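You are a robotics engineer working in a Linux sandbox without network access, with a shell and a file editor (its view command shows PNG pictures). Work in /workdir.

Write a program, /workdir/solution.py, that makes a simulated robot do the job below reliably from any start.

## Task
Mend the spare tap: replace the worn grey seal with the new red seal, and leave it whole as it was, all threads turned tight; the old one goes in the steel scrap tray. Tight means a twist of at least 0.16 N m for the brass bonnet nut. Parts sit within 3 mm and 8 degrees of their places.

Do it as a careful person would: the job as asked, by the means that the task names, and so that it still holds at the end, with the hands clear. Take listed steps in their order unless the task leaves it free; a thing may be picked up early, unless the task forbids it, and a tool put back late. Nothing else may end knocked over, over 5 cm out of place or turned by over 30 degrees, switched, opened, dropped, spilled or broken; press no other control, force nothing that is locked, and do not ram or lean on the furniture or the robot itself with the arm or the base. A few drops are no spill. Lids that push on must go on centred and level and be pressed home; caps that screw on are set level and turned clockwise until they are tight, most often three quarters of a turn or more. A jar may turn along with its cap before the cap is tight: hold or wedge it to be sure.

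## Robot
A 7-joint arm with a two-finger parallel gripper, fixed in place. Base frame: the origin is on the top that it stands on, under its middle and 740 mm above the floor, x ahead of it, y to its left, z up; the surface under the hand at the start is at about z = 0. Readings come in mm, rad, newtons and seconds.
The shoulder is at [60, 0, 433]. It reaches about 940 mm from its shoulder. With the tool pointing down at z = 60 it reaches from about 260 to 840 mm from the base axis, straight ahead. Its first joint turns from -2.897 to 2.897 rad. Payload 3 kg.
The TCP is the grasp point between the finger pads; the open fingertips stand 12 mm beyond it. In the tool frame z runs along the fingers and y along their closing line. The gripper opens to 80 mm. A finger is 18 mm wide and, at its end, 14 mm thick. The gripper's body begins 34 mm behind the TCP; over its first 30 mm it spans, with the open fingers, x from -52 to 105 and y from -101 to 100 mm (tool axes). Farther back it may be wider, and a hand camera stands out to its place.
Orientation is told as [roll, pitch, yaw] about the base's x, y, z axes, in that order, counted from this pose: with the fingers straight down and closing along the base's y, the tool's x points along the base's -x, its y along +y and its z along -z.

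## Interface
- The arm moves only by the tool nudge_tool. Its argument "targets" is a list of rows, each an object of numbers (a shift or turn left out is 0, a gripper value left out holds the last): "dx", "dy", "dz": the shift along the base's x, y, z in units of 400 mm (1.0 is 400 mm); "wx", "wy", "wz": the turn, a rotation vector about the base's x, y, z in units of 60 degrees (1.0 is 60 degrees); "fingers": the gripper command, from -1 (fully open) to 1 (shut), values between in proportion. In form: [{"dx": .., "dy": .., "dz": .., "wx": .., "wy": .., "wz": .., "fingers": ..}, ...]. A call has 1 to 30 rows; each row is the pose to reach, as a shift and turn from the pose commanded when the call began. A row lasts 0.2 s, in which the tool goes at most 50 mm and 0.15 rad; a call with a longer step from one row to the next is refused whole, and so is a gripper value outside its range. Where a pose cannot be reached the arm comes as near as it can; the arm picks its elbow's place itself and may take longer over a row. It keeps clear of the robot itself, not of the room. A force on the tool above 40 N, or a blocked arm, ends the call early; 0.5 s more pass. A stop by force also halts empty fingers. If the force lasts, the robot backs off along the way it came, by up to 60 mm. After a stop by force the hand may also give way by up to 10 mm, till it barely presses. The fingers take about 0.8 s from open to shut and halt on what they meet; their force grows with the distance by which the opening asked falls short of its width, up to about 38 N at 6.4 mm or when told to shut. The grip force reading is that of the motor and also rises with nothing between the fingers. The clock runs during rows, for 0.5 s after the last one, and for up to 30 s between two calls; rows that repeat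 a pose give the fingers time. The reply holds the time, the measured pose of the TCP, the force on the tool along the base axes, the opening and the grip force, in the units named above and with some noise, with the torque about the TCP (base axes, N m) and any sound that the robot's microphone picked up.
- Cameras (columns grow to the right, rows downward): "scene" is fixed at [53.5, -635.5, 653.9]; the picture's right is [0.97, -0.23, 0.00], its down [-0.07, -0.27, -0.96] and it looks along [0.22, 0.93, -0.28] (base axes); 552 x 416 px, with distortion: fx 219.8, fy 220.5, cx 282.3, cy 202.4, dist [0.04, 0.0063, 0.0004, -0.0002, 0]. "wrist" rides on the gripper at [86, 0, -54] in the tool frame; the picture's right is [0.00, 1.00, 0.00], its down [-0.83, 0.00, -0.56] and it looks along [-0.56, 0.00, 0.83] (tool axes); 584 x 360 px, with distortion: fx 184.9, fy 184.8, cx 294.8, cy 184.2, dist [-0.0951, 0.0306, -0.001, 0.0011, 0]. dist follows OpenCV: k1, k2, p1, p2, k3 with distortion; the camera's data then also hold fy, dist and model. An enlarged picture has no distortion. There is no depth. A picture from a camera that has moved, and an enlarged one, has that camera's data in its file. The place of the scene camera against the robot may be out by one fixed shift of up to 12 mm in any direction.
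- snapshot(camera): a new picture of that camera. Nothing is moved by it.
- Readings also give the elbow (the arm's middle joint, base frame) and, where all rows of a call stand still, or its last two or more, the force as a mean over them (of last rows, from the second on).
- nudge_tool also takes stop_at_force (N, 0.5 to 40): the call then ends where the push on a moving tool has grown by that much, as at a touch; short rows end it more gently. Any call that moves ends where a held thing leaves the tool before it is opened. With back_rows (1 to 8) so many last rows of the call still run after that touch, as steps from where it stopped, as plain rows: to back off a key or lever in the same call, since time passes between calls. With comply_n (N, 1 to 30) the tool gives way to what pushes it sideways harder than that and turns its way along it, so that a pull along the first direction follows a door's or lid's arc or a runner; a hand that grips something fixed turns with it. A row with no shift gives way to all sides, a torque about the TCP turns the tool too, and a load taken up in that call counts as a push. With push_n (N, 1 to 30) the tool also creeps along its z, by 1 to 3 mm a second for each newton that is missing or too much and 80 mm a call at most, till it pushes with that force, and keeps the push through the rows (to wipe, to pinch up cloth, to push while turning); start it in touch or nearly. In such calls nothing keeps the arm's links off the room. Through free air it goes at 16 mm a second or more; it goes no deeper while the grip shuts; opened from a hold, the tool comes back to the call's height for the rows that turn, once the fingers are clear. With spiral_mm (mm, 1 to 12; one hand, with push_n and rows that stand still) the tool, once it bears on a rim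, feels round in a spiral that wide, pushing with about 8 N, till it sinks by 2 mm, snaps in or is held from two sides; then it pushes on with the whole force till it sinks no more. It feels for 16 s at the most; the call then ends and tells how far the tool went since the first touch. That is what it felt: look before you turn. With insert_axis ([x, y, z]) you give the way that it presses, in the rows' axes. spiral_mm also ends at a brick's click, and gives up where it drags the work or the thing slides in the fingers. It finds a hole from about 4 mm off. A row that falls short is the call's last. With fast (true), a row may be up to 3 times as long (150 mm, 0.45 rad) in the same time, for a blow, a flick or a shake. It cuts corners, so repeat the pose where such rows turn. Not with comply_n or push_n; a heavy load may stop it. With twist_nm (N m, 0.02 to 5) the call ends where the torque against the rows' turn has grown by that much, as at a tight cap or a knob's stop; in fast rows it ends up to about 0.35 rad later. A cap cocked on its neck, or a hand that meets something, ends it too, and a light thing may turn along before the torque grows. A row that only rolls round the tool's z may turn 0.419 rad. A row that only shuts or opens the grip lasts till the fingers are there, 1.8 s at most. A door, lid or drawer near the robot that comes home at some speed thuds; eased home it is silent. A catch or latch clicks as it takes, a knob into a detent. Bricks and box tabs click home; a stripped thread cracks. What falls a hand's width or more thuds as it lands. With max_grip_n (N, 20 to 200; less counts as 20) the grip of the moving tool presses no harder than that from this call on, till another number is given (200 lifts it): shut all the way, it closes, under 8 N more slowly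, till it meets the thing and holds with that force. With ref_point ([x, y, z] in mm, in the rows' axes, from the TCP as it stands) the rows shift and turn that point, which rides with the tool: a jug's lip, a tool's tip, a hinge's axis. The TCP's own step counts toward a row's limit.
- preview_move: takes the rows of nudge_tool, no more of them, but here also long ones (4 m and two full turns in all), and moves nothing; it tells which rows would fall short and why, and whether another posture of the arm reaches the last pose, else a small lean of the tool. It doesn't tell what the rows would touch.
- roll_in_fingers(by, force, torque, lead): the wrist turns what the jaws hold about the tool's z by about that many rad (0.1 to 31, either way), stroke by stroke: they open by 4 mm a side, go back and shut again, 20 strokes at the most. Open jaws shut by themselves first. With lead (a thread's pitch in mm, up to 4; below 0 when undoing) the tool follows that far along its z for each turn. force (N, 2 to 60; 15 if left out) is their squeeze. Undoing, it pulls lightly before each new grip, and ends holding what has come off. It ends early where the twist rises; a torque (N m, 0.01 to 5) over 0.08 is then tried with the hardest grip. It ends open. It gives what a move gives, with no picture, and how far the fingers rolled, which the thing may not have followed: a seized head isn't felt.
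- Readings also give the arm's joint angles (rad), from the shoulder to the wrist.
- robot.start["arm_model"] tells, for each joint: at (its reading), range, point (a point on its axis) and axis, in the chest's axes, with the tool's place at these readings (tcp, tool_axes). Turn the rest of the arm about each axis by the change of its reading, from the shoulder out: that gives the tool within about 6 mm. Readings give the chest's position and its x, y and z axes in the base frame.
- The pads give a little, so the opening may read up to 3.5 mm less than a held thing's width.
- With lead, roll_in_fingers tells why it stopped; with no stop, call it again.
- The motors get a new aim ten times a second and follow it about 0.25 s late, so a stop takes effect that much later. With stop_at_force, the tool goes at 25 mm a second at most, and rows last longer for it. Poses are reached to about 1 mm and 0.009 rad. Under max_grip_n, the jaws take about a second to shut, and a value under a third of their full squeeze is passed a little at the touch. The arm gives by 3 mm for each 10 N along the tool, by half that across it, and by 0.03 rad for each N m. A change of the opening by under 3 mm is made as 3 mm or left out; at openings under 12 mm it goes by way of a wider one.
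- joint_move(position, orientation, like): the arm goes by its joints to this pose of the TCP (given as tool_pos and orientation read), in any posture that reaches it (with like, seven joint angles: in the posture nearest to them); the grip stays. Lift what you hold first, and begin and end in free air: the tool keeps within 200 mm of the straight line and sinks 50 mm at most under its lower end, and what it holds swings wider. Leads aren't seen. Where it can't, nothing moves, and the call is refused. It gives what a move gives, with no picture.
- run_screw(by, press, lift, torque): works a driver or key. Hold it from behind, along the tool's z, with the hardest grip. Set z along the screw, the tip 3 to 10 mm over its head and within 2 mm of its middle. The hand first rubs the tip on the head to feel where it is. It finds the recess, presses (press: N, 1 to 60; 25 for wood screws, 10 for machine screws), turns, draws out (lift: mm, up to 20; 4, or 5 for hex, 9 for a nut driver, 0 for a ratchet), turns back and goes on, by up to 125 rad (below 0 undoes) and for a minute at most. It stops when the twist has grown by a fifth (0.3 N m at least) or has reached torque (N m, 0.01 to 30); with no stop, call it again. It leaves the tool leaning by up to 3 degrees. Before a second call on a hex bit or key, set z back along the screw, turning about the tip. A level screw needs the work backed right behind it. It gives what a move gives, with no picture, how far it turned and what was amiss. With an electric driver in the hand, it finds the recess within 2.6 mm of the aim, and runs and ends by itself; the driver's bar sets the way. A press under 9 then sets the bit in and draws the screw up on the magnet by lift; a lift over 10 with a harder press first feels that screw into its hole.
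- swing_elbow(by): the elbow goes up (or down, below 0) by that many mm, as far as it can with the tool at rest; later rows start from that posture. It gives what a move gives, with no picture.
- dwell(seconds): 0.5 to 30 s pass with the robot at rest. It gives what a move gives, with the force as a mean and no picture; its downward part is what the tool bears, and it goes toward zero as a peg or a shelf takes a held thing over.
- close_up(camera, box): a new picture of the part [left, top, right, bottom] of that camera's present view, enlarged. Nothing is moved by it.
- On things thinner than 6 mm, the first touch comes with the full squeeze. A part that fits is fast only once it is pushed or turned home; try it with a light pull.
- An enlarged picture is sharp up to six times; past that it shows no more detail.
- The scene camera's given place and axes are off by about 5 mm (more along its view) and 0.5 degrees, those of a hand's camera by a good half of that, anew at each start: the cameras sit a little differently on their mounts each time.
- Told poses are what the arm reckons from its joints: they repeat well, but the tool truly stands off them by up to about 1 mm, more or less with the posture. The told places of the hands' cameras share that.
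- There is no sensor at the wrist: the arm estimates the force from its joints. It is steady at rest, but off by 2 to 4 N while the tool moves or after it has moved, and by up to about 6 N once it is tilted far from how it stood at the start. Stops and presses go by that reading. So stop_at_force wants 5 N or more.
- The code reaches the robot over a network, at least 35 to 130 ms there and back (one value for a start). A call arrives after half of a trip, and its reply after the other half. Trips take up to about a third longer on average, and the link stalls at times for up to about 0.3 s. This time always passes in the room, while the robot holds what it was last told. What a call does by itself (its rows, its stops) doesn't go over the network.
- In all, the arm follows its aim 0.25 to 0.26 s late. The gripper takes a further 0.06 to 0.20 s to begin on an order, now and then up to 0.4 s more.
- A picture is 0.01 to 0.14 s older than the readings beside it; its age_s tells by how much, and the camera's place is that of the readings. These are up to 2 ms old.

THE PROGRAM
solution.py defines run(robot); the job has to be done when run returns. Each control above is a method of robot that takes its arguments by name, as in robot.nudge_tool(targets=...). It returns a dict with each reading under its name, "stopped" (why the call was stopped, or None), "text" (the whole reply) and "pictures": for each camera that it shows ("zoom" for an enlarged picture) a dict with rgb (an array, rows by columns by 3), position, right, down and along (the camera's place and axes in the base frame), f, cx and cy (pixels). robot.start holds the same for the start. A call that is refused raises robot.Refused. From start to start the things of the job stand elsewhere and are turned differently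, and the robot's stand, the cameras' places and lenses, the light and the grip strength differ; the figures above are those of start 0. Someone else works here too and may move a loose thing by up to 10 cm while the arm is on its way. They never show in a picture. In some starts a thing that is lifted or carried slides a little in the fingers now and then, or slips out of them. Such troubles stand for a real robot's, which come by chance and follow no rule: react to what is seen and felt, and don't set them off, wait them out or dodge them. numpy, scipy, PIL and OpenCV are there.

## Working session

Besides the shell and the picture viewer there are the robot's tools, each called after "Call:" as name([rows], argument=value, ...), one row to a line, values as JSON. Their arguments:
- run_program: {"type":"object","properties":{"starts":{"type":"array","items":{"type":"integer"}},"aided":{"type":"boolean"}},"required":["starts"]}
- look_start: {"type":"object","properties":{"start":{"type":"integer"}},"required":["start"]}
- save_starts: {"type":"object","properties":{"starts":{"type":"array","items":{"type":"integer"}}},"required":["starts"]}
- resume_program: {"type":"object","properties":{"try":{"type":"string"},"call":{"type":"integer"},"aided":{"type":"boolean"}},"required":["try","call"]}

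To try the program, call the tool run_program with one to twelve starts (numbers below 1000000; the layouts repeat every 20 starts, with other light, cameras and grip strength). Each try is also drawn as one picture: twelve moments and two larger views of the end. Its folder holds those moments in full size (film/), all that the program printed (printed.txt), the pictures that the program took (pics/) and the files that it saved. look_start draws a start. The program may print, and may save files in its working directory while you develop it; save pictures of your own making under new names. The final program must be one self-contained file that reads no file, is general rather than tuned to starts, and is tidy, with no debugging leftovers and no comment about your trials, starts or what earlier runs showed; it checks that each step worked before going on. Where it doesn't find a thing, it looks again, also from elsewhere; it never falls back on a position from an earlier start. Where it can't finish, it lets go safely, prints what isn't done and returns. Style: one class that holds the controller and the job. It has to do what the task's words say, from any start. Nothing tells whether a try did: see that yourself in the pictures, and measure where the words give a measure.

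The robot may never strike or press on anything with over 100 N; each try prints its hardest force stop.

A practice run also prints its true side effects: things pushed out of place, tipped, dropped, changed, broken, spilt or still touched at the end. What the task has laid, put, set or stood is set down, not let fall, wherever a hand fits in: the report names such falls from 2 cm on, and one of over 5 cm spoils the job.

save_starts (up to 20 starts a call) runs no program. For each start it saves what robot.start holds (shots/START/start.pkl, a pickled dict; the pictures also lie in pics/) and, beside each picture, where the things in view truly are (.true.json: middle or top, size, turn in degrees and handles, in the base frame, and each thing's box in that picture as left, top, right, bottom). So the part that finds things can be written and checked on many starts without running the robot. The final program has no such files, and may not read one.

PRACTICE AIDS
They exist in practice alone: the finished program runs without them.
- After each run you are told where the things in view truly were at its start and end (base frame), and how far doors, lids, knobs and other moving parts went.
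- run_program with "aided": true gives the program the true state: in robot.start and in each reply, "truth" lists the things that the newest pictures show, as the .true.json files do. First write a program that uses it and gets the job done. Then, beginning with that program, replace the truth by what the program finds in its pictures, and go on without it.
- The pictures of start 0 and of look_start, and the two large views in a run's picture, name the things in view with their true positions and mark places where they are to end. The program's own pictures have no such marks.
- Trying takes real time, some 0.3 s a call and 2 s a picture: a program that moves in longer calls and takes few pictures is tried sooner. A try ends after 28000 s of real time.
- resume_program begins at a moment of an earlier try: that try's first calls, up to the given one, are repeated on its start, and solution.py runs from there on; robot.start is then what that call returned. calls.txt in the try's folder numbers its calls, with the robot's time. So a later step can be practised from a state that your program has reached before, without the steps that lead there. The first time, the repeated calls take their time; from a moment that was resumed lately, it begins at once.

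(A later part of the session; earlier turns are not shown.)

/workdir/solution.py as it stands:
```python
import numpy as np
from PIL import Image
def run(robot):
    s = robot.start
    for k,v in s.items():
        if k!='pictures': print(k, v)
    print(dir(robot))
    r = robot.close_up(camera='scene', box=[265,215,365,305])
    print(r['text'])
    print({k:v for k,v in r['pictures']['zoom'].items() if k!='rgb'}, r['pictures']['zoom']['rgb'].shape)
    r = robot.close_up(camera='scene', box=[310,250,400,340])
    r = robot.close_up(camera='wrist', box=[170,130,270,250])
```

View /workdir/pics/all_scene0.png

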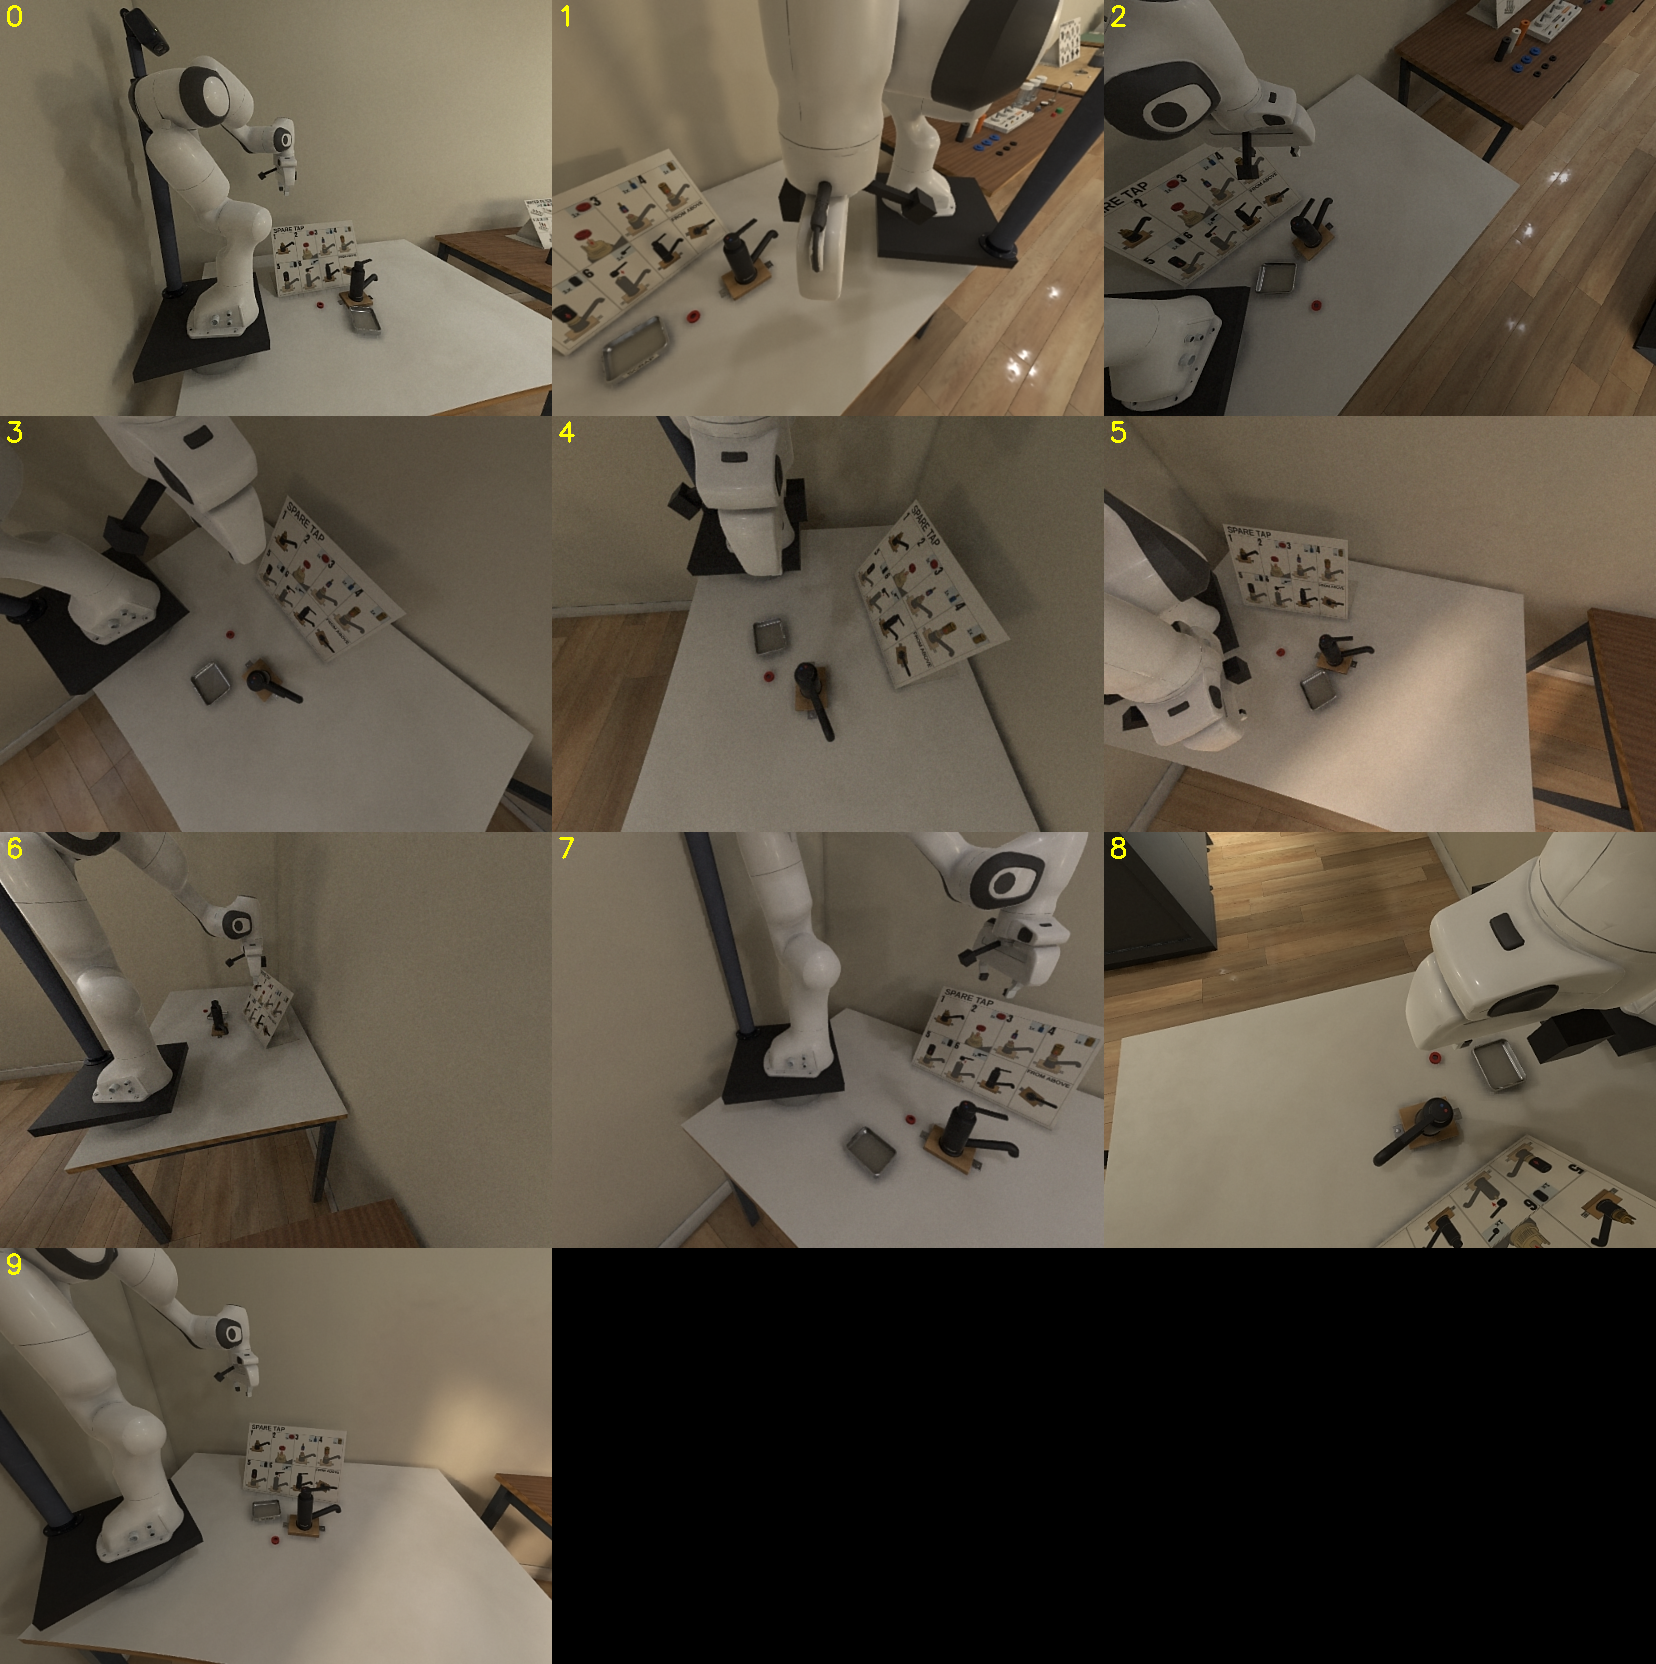

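View /workdir/pics/all_scene1.png

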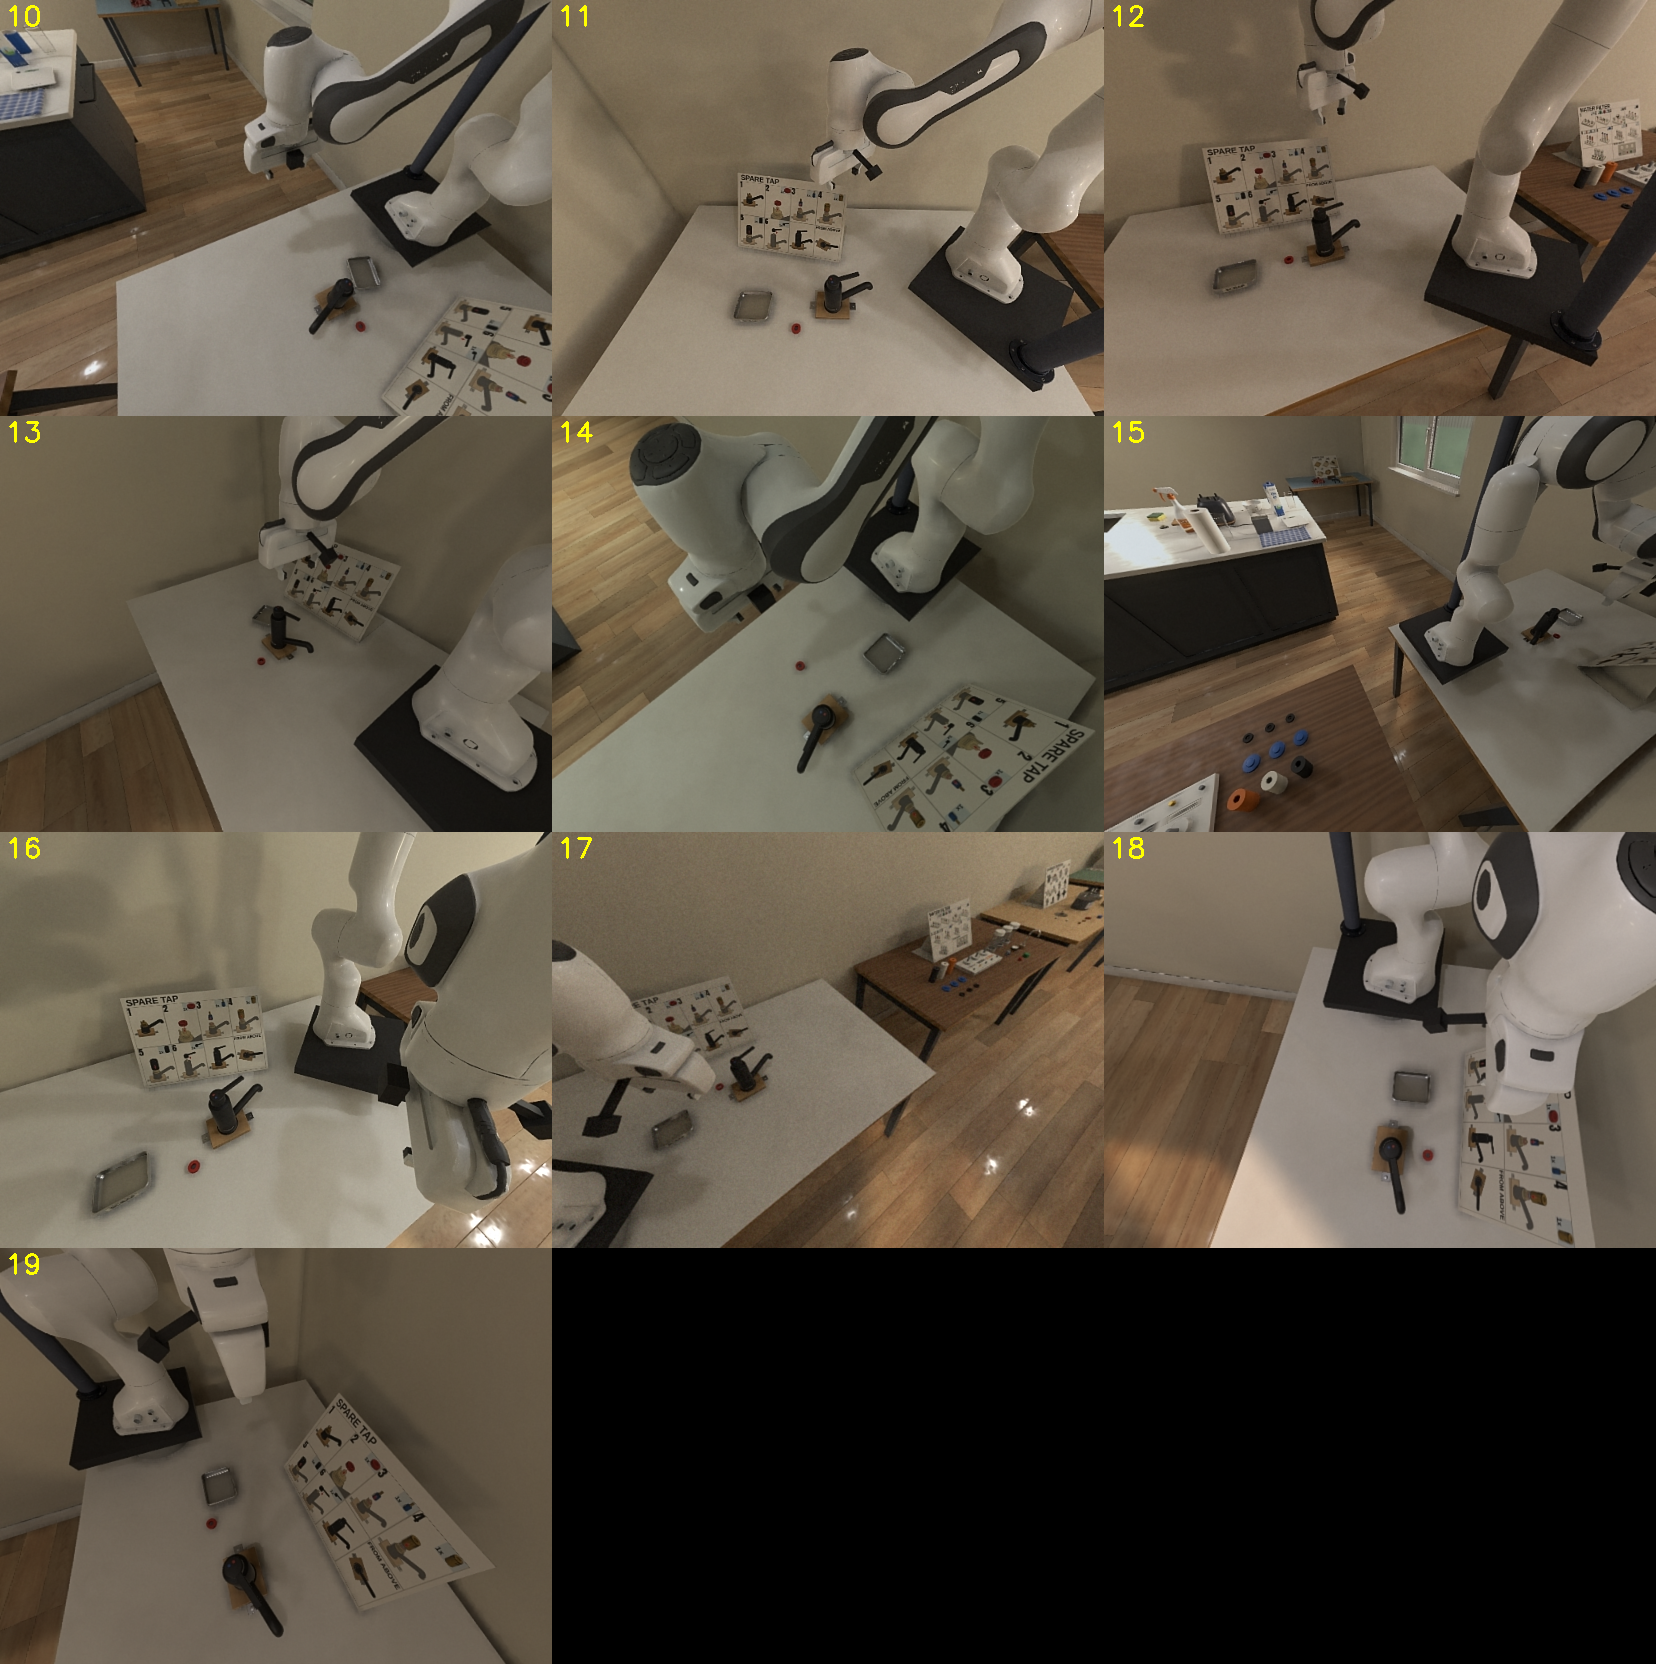

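View /workdir/pics/all_wrist0.png

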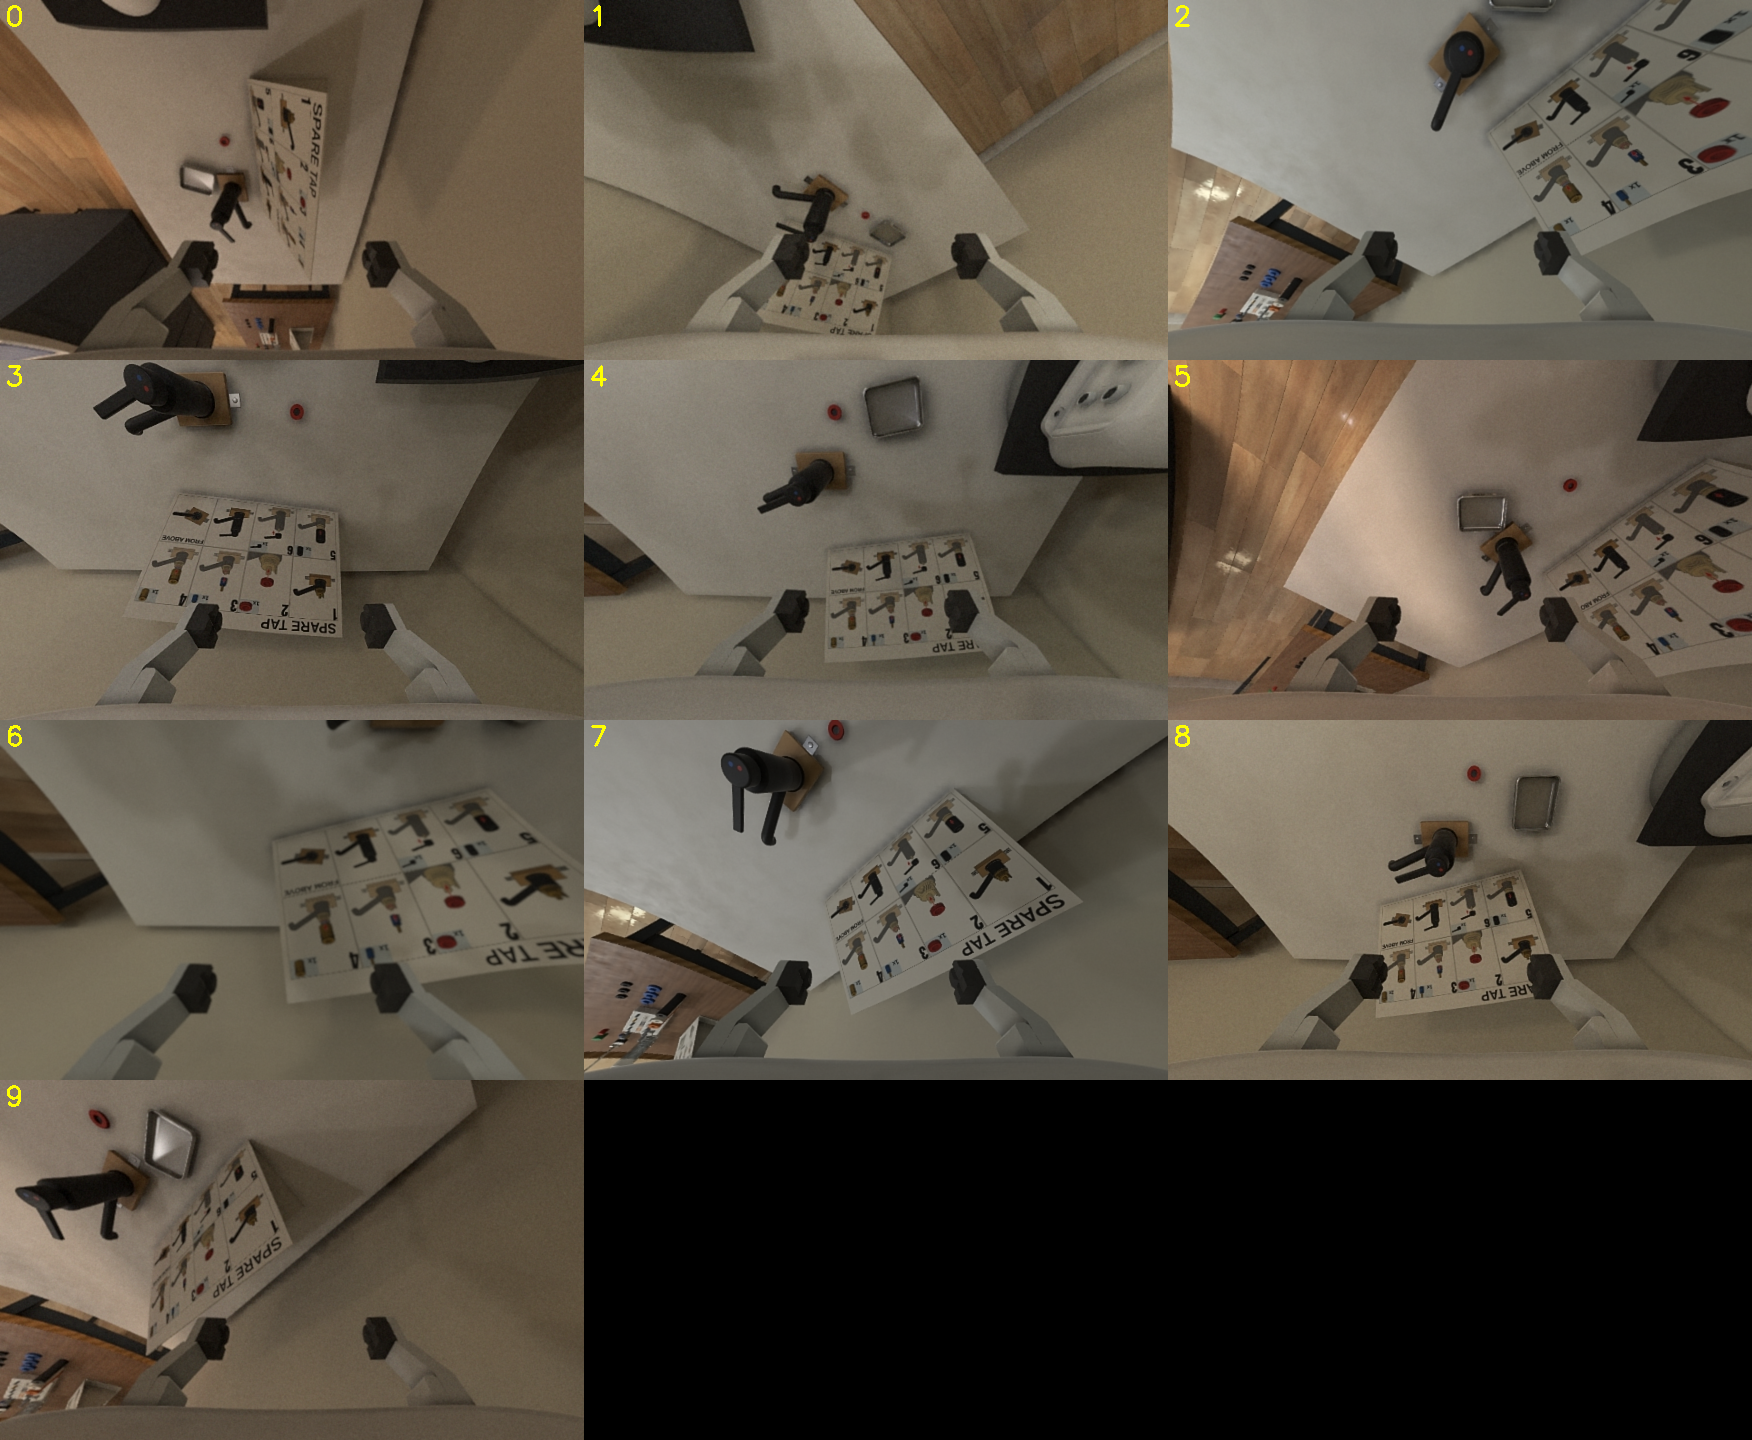

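View /workdir/pics/all_wrist1.png

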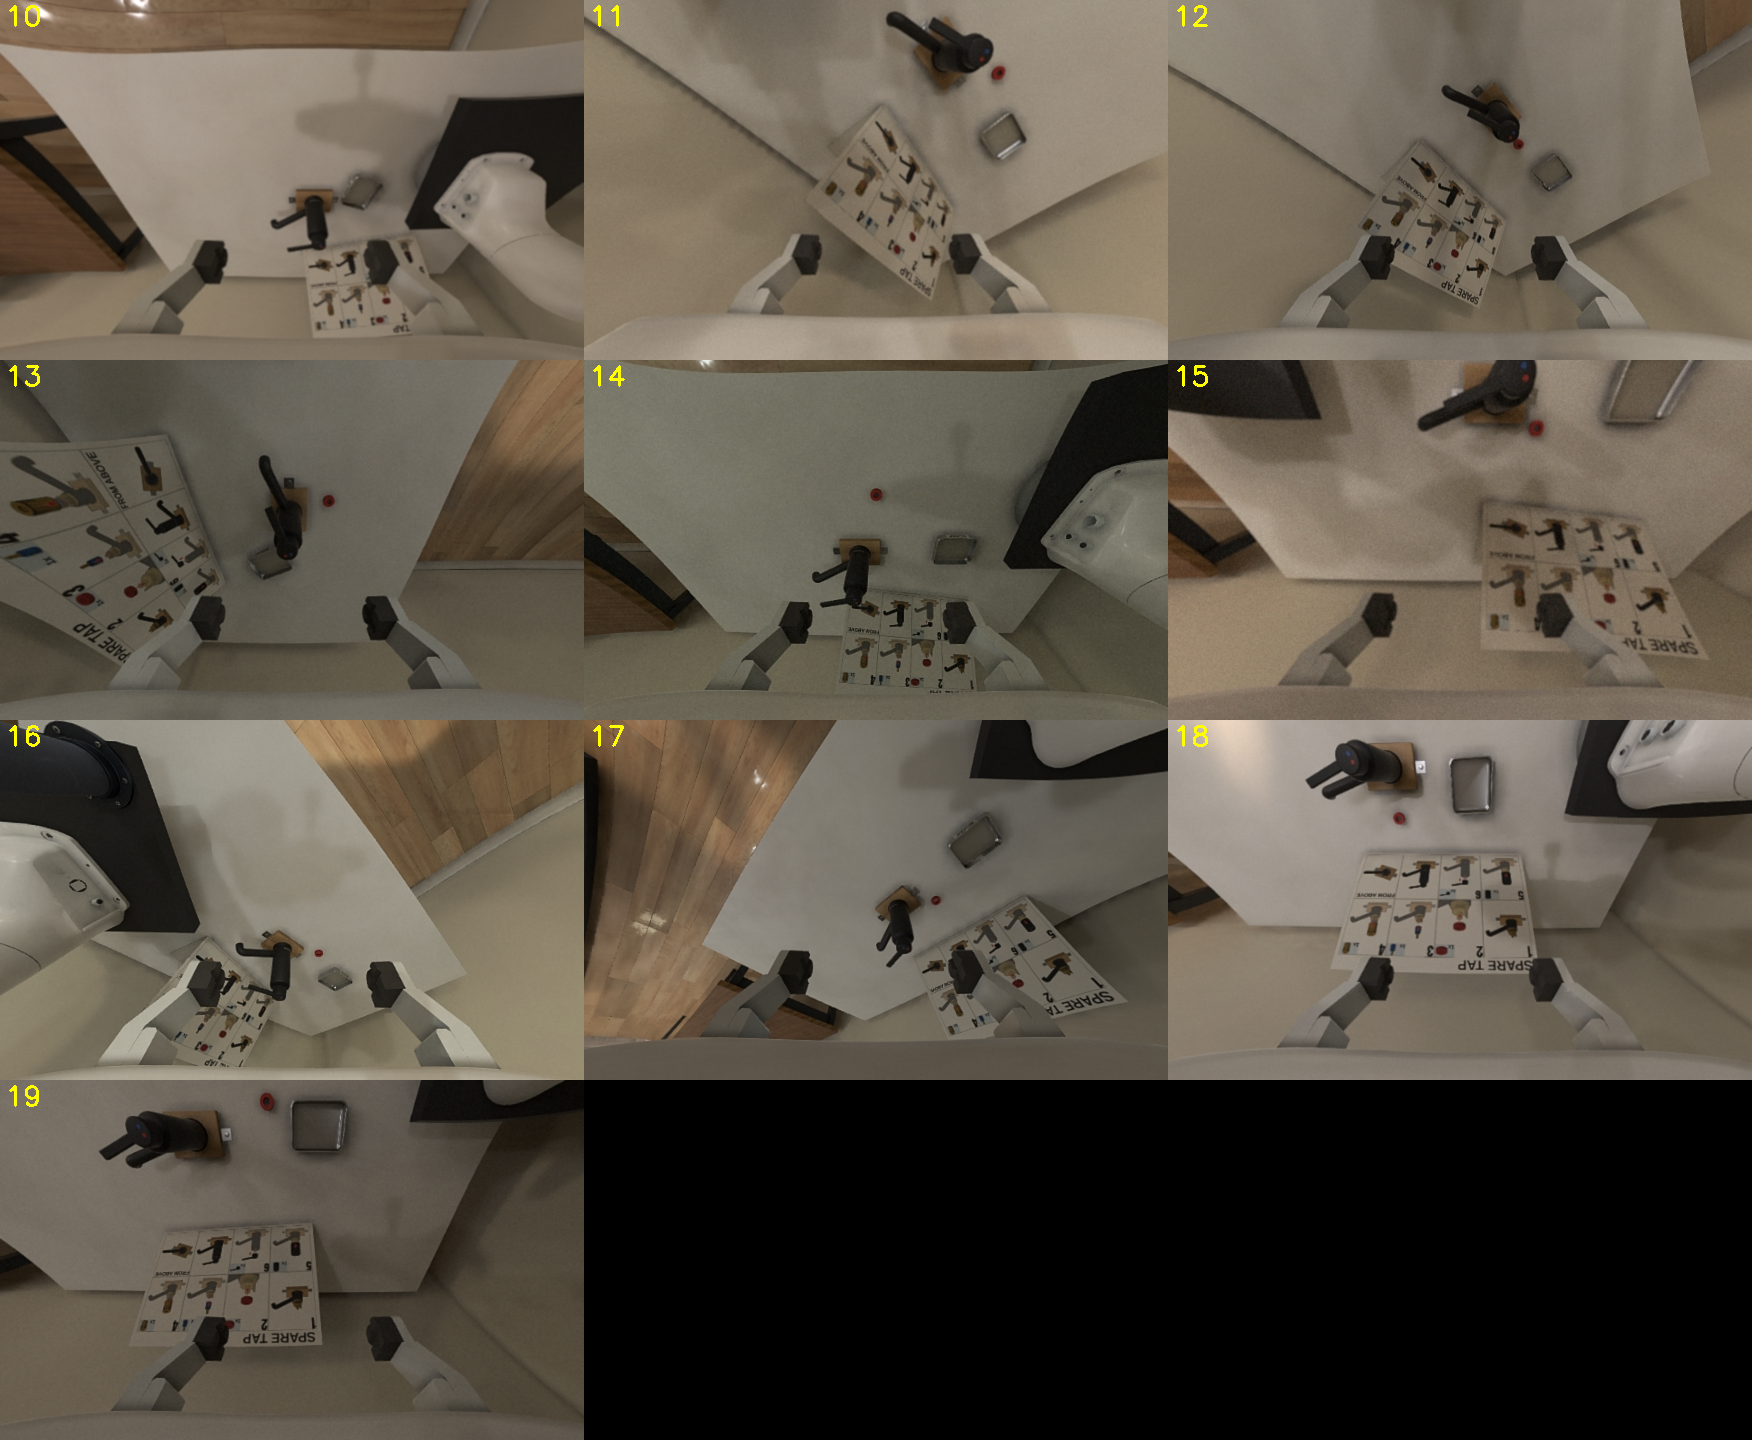

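```bash
mkdir -p /workdir/dev; cd /workdir; cat > dev/lib.py <<'EOF'
import numpy as np, cv2, time
from scipy.spatial.transform import Rotation as Rot
R0=np.diag([-1.,1.,-1.])
def Rz(a): return Rot.from_rotvec([0,0,a]).as_matrix()
def down(yaw,pitch=0.0): return Rz(yaw)@Rot.from_rotvec([0,pitch,0]).as_matrix()@R0
def wrap(a): return (a+np.pi)%(2*np.pi)-np.pi
class A:
    def __init__(s,robot):
        s.r=robot; s.last=robot.start; s.truth={}; s.n=0; s.take(robot.start,False)
    def take(s,r,count=True):
        if count: s.n+=1
        if 'tool_pos' in r: s.last=r
        for t in r.get('truth',[]) or []: s.truth[t['name']]=t
        return r
    @property
    def p(s): return np.array(s.last['tool_pos'],float)
    @property
    def R(s): return Rot.from_euler('xyz',s.last['orientation']).as_matrix()@R0
    @property
    def yaw(s): return s.last['orientation'][2]
    def show(s,tag='',full=False):
        r=s.last
        if full: print(f'[{s.n}]',tag,r['text']); return
        extra=[l for l in r['text'].split('\n') if l.split(':')[0] not in ('time','tool_pos','orientation','wrist_force','torque','width','grip_force','joint angles','elbow','chest position','chest axes')]
        print(f'[{s.n}]',tag,'t',r['time'],'p',r['tool_pos'],'o',r['orientation'],'F',r['wrist_force'],'T',r['torque'],'w',r['width'],'g',r['grip_force'],'j7',r['joint angles'][6],'stop',r['stopped'],extra)
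    def rows(s,d,w,n,fingers=None,hold=0):
        out=[]
        for k in list(range(1,n+1))+[n]*hold:
            f=k/n
            row=dict(dx=d[0]*f/400,dy=d[1]*f/400,dz=d[2]*f/400,wx=w[0]*f/(np.pi/3),wy=w[1]*f/(np.pi/3),wz=w[2]*f/(np.pi/3))
            row={a:float(b) for a,b in row.items()}
            if fingers is not None: row['fingers']=float(fingers)
            out.append(row)
        return out
    def rel(s,d=(0,0,0),w=(0,0,0),step=40,astep=0.13,n=None,width=None,hold=0,**kw):
        d=np.array(d,float); w=np.array(w,float)
        if n is None: n=max(1,int(np.ceil(max(np.linalg.norm(d)/step,np.linalg.norm(w)/astep))))
        f=None if width is None else 1-width/40
        m=int(np.ceil(n/(30-hold)))
        for i in range(m):
            r=s.take(s.r.nudge_tool(targets=s.rows(d/m,w/m,int(np.ceil(n/m)),f,hold),**kw))
            if r['stopped']: break
        return r
    def go(s,p,R=None,fix=1,**kw):
        for i in range(1+fix):
            d=np.array(p)-s.p
            w=np.zeros(3) if R is None else Rot.from_matrix(R@s.R.T).as_rotvec()
            if i and np.linalg.norm(d)<0.25 and np.linalg.norm(w)<0.004: break
            r=s.rel(d,w,**kw)
            if r['stopped']: break
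        return r
    def turn_to(s,yaw,p=None):
        # the way round that joint 7 allows
        p=s.p if p is None else np.array(p)
        daz=wrap(np.arctan2(p[1],p[0]-60)-np.arctan2(s.p[1],s.p[0]-60))
        j7=s.last['joint angles'][6]+daz
        d=wrap(yaw-s.yaw)
        d=min([d-2*np.pi,d,d+2*np.pi],key=lambda x:abs(j7-x+0.785))
        s.rel(p-s.p,(0,0,d))
        return s.go(p,down(yaw))
    def grip(s,width,n=1,**kw):
        return s.take(s.r.nudge_tool(targets=[{'fingers':float(1-width/40)}]*n,**kw))
    def snap(s,c='wrist'): return s.take(s.r.snapshot(camera=c))['pictures'][c]
    def zoom(s,box,c='wrist'): return s.take(s.r.close_up(camera=c,box=[int(b) for b in box]))['pictures']['zoom']
    def cam(s):
        if not hasattr(s,'mount'):
            st=s.r.start; c=st['pictures'].get('wrist') if 'pictures' in st else None
            if c is None: c=s.snap(); st=s.last
            R=Rot.from_euler('xyz',st['orientation']).as_matrix()@R0
            s.mount=(R.T@(np.array(c['position'])-st['tool_pos']),R.T@np.array([c['right'],c['down'],c['along']]).T,c)
        c=dict(s.mount[2]); M=s.R@s.mount[1]
        c.update(position=s.p+s.R@s.mount[0],right=M[:,0],down=M[:,1],along=M[:,2]); return c
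    def zoom_at(s,P,half_mm,c='wrist'):
        cam=s.cam() if c=='wrist' else s.snap('scene')
        uv=project(cam,np.array([P],float))[0]; dist=(np.array(P)-cam['position'])@cam['along']
        h,w=cam['rgb'].shape[:2]
        hh=max(half_mm*cam['f']/dist,h/12); hw=hh*w/h
        l=np.clip(uv[0]-hw,0,w-2*hw); t=np.clip(uv[1]-hh,0,h-2*hh)
        return s.zoom([l,t,l+2*hw,t+2*hh],c)
def project(c,P):
    P=np.asarray(P,float)
    q=(P-np.array(c['position']))@np.array([c['right'],c['down'],c['along']]).T
    x,y=q[...,0]/q[...,2],q[...,1]/q[...,2]
    if 'dist' in c:
        k1,k2,p1,p2,k3=c['dist']; r2=x*x+y*y; f=1+k1*r2+k2*r2**2+k3*r2**3
        x,y=x*f+2*p1*x*y+p2*(r2+2*x*x),y*f+p1*(r2+2*y*y)+2*p2*x*y
    return np.stack([c['cx']+c['f']*x,c['cy']+c.get('fy',c['f'])*y],-1)
EOF
cat > dev/mk.sh <<'EOF'
#!/bin/bash
cat /workdir/dev/lib.py "$@" > /workdir/solution.py
EOF
chmod +x dev/mk.sh
cat > dev/e1.py <<'EOF'
def run(robot):
    a=A(robot)
    L=np.array(a.truth['leaflet']['centre']); T=np.array(a.truth['black shroud']['centre'])
    print(a.cam()['position']-a.p)
    a.go([200,-400,400],down(0)); a.show(full=True)
    a.go([290,-400,330],down(0,-0.3)); a.show()
    a.snap()
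    for dy in (150,50,-50,-150):
        for k in (1,0):
            P=L+[(-30,10)[k],dy,(-65,50)[k]]
            a.zoom_at(P,65)
    a.go([200,-400,400],down(0))
EOF
dev/mk.sh dev/e1.py
python3 - <<'EOF'
import pickle, numpy as np
from scipy.spatial.transform import Rotation as Rot
R0=np.diag([-1.,1.,-1.])
for i in range(20):
    s=pickle.load(open(f'/workdir/shots/{i}/start.pkl','rb'))
    c=s['pictures']['wrist']
    R=Rot.from_euler('xyz',s['orientation']).as_matrix()@R0
    print(i,np.round(R.T@(c['position']-s['tool_pos']),1),np.round(R.T@c['along'],3),np.round(R.T@c['right'],3),c['f'],c['cx'],c['cy'],c['dist'],s['chest position'],s['joint angles'])
EOF
```

```text
0 [ 87.3   1.4 -54.4] [-0.562 -0.     0.827] [-0.  1.  0.] 184.9 294.8 184.2 [-0.0951  0.0306 -0.001   0.0011  0.    ] [-0.0, -0.1, 432.9] [0.843, -0.66, 0.016, 2.641, 0.012, 1.161, 0.852]
1 [ 85.5   0.6 -54.3] [-0.561 -0.     0.828] [0.001 1.    0.001] 184.9 294.8 184.2 [-0.0951  0.0306 -0.001   0.0011  0.    ] [-0.0, -0.1, 433.1] [1.101, -0.183, 0.058, 2.368, 0.014, 0.956, 1.148]
2 [ 85.2  -0.5 -54.3] [-0.562 -0.001  0.827] [-0.001  1.     0.   ] 184.9 294.8 184.2 [-0.0951  0.0306 -0.001   0.0011  0.    ] [0.1, 0.0, 433.0] [-0.67, -0.286, -0.026, 2.562, -0.01, 0.866, -0.689]
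3 [ 86.8  -1.9 -54. ] [-0.562  0.001  0.827] [-0.     1.    -0.001] 184.9 294.8 184.2 [-0.0951  0.0306 -0.001   0.0011  0.    ] [-0.2, 0.0, 433.0] [-0.84, -0.574, -0.005, 2.698, -0.003, 1.016, -0.843]
4 [ 85.3   0.6 -54.1] [-0.561  0.     0.828] [0.001 1.    0.   ] 184.9 294.8 184.2 [-0.0951  0.0306 -0.001   0.0011  0.    ] [0.0, 0.1, 433.0] [-1.325, -0.48, -0.005, 2.642, -0.003, 0.979, -1.33]
5 [ 86.9   1.6 -54.4] [-0.563 -0.001  0.827] [-0.     1.     0.001] 184.9 294.8 184.2 [-0.0951  0.0306 -0.001   0.0011  0.    ] [0.1, 0.2, 433.0] [-1.215, -0.209, -0.002, 2.525, 0.0, 0.824, -1.216]
6 [ 85.7   1.4 -54.2] [-0.561 -0.     0.828] [-0.  1. -0.] 184.9 294.8 184.2 [-0.0951  0.0306 -0.001   0.0011  0.    ] [-0.1, -0.0, 432.8] [0.553, -0.065, 0.042, 2.379, 0.003, 0.829, 0.592]
7 [ 84.9   0.2 -54.4] [-0.561  0.     0.828] [0.001 1.    0.   ] 184.9 294.8 184.2 [-0.0951  0.0306 -0.001   0.0011  0.    ] [0.0, 0.1, 433.0] [0.333, -0.243, -0.606, 2.405, -0.169, 0.948, -0.157]
8 [ 84.9   0.5 -54.2] [-0.562  0.     0.827] [ 0.  1. -0.] 184.9 294.8 184.2 [-0.0951  0.0306 -0.001   0.0011  0.    ] [0.0, -0.2, 433.2] [-1.436, -0.063, -0.002, 2.217, 0.0, 0.988, -1.438]
9 [ 87.6   0.4 -54.2] [-0.563 -0.     0.827] [0.001 1.    0.001] 184.9 294.8 184.2 [-0.0951  0.0306 -0.001   0.0011  0.    ] [-0.1, 0.1, 433.0] [0.335, -0.22, 0.058, 2.375, 0.016, 0.984, 0.384]
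10 [ 85.1   1.5 -54.4] [-0.563 -0.001  0.826] [-0.002  1.     0.   ] 184.9 294.8 184.2 [-0.0951  0.0306 -0.001   0.0011  0.    ] [0.1, 0.1, 432.9] [-2.007, -0.089, -0.012, 2.262, -0.002, 0.967, -2.019]
11 [ 86.9   1.2 -54.2] [-0.561  0.     0.828] [ 0.  1. -0.] 184.9 294.8 184.2 [-0.0951  0.0306 -0.001   0.0011  0.    ] [0.1, 0.0, 433.0] [0.653, -0.314, 0.031, 2.456, 0.01, 1.002, 0.677]
12 [ 86.7  -1.1 -54.1] [-0.563  0.002  0.827] [ 0.001  1.    -0.002] 184.9 294.8 184.2 [-0.0951  0.0306 -0.001   0.0011  0.    ] [0.1, -0.0, 433.0] [0.082, -0.367, 0.028, 2.447, 0.012, 1.059, 0.105]
13 [ 85.1  -1.4 -54.2] [-0.562 -0.001  0.827] [0.    1.    0.001] 184.9 294.8 184.2 [-0.0951  0.0306 -0.001   0.0011  0.    ] [0.2, -0.1, 433.1] [0.339, -0.309, 0.017, 2.58, 0.007, 0.871, 0.351]
14 [ 86.3   1.3 -54.2] [-0.562 -0.     0.828] [0.    1.    0.001] 184.9 294.8 184.2 [-0.0951  0.0306 -0.001   0.0011  0.    ] [0.0, 0.0, 433.0] [-1.798, -0.171, -0.021, 2.445, -0.005, 0.867, -1.813]
15 [ 85.1  -1.5 -54.6] [-0.562  0.001  0.827] [0.002 1.    0.   ] 184.9 294.8 184.2 [-0.0951  0.0306 -0.001   0.0011  0.    ] [0.0, 0.1, 432.9] [1.126, -0.099, 0.061, 2.393, 0.007, 0.848, 1.182]
16 [ 87.4   0.8 -54.2] [-0.562  0.     0.828] [0.002 1.    0.001] 184.9 294.8 184.2 [-0.0951  0.0306 -0.001   0.0011  0.    ] [0.0, 0.1, 433.0] [0.984, -0.215, 0.846, 2.421, 0.209, 0.873, 1.684]
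17 [ 86.1  -1.4 -53.9] [-0.563  0.001  0.827] [ 0.     1.    -0.001] 184.9 294.8 184.2 [-0.0951  0.0306 -0.001   0.0011  0.    ] [0.0, 0.1, 433.0] [-0.986, -0.611, -0.028, 2.731, -0.021, 1.019, -1.0]
18 [ 85.6   1.  -54.6] [-0.56  -0.     0.828] [-0.  1. -0.] 184.9 294.8 184.2 [-0.0951  0.0306 -0.001   0.0011  0.    ] [0.1, -0.0, 433.0] [-1.218, -0.572, -0.005, 2.634, -0.003, 1.082, -1.22]
19 [ 86.6  -0.9 -53.9] [-0.564 -0.     0.826] [0.001 1.    0.001] 184.9 294.8 184.2 [-0.0951  0.0306 -0.001   0.0011  0.    ] [0.1, 0.1, 433.0] [-1.018, -0.459, -0.003, 2.571, -0.002, 1.028, -1.016]
```

Call:
run_program(starts=[18], aided=true)

```text
start 18: the program ran to its end; ended at 7 s after 15 calls; force stops 0; side effects: none; picture: runs/003_start18/film.png
truly, at the start (base frame, mm): new red seal middle [169.0, -498.0, 5.0], turned -3.0 degrees; black tap handle middle [76.0, -530.0, 163.0], turned -160.0 degrees; black shroud middle [65.0, -500.0, 109.0], turned -160.0 degrees; scrap top [103.0, -324.0, 4.0], turned -177.0 degrees; leaflet middle [353.0, -400.0, 133.0], turned -91.0 degrees; steel scrap tray middle [103.0, -324.0, 11.0], turned -177.0 degrees
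truly, at the end (base frame, mm): new red seal middle [169.0, -498.0, 5.0], turned -3.0 degrees; black tap handle middle [76.0, -530.0, 163.0], turned -160.0 degrees; black shroud middle [65.0, -500.0, 109.0], turned -160.0 degrees; scrap top [103.0, -324.0, 4.0], turned -177.0 degrees; leaflet middle [353.0, -400.0, 133.0], turned -91.0 degrees; steel scrap tray middle [103.0, -324.0, 11.0], turned -177.0 degrees
[-85.6   1.   54.6]
[2]  time: 1.8
tool_pos: [200.3, -400.2, 400.0]
orientation: [0.0, 0.0, 0.0]
wrist_force: [1.7, 1.8, -1.9]
torque: [-0.36, 0.25, 0.34]
width: 80.1
grip_force: 0.0
joint angles: [-1.208, -0.335, -0.024, 2.513, -0.01, 0.963, -1.225]
elbow: [49.1, 24.1, 759.1]
joints allow a turn about the tool's z of: [4.014, -3.142]
chest position: [0.1, -0.0, 433.0]
chest axes: [[1.0, 0.0, 0.0], [0.0, 1.0, 0.0], [0.0, 0.0, 1.0]]
[4]  t 3.8 p [290.1, -400.8, 330.3] o [-0.007, -0.302, -0.005] F [0.3, 2.0, -3.2] T [-0.11, -0.2, 0.07] w 80.1 g 0.1 j7 -1.442 stop None ["joints allow a turn about the tool's z of: [3.491, -2.269]"]
```

```bash
cd /workdir; cat > dev/grid.py <<'EOF'
import sys,cv2,numpy as np,glob,os
def grid(files,out,cols=3,rot=False,gain=None,scale=1):
    ims=[]
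    for f in files:
        im=cv2.imread(f)
        if rot: im=im[::-1,::-1].copy()
        if gain: im=np.clip(255*(im/255.)**gain,0,255).astype(np.uint8)
        if scale!=1: im=cv2.resize(im,None,fx=scale,fy=scale,interpolation=cv2.INTER_AREA if scale<1 else cv2.INTER_CUBIC)
        cv2.putText(im,os.path.basename(f)[:-4],(3,14),0,0.5,(0,255,255),1)
        ims.append(im)
    h=max(i.shape[0] for i in ims); w=max(i.shape[1] for i in ims)
    ims=[cv2.copyMakeBorder(i,0,h-i.shape[0],0,w-i.shape[1],0) for i in ims]
    while len(ims)%cols: ims.append(ims[0]*0)
    cv2.imwrite(out,np.vstack([np.hstack(ims[k:k+cols]) for k in range(0,len(ims),cols)]))
if __name__=='__main__':
    import argparse
    p=argparse.ArgumentParser(); p.add_argument('files',nargs='+'); p.add_argument('-o',default='/workdir/pics/g.png'); p.add_argument('-c',type=int,default=3); p.add_argument('-r',action='store_true'); p.add_argument('-g',type=float); p.add_argument('-s',type=float,default=1)
    a=p.parse_args(); grid(a.files,a.o,a.c,a.r,a.g,a.s)
EOF
ls runs/003_start18/pics; python3 dev/grid.py runs/003_start18/pics/*zoom.png -r -g 0.7
```

```text
000_scene.json
000_scene.png
000_wrist.json
000_wrist.png
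005_wrist.json
005_wrist.png
006_zoom.json
006_zoom.png
007_zoom.json
007_zoom.png
008_zoom.json
008_zoom.png
009_zoom.json
009_zoom.png
010_zoom.json
010_zoom.png
011_zoom.json
011_zoom.png
012_zoom.json
012_zoom.png
013_zoom.json
013_zoom.png
```

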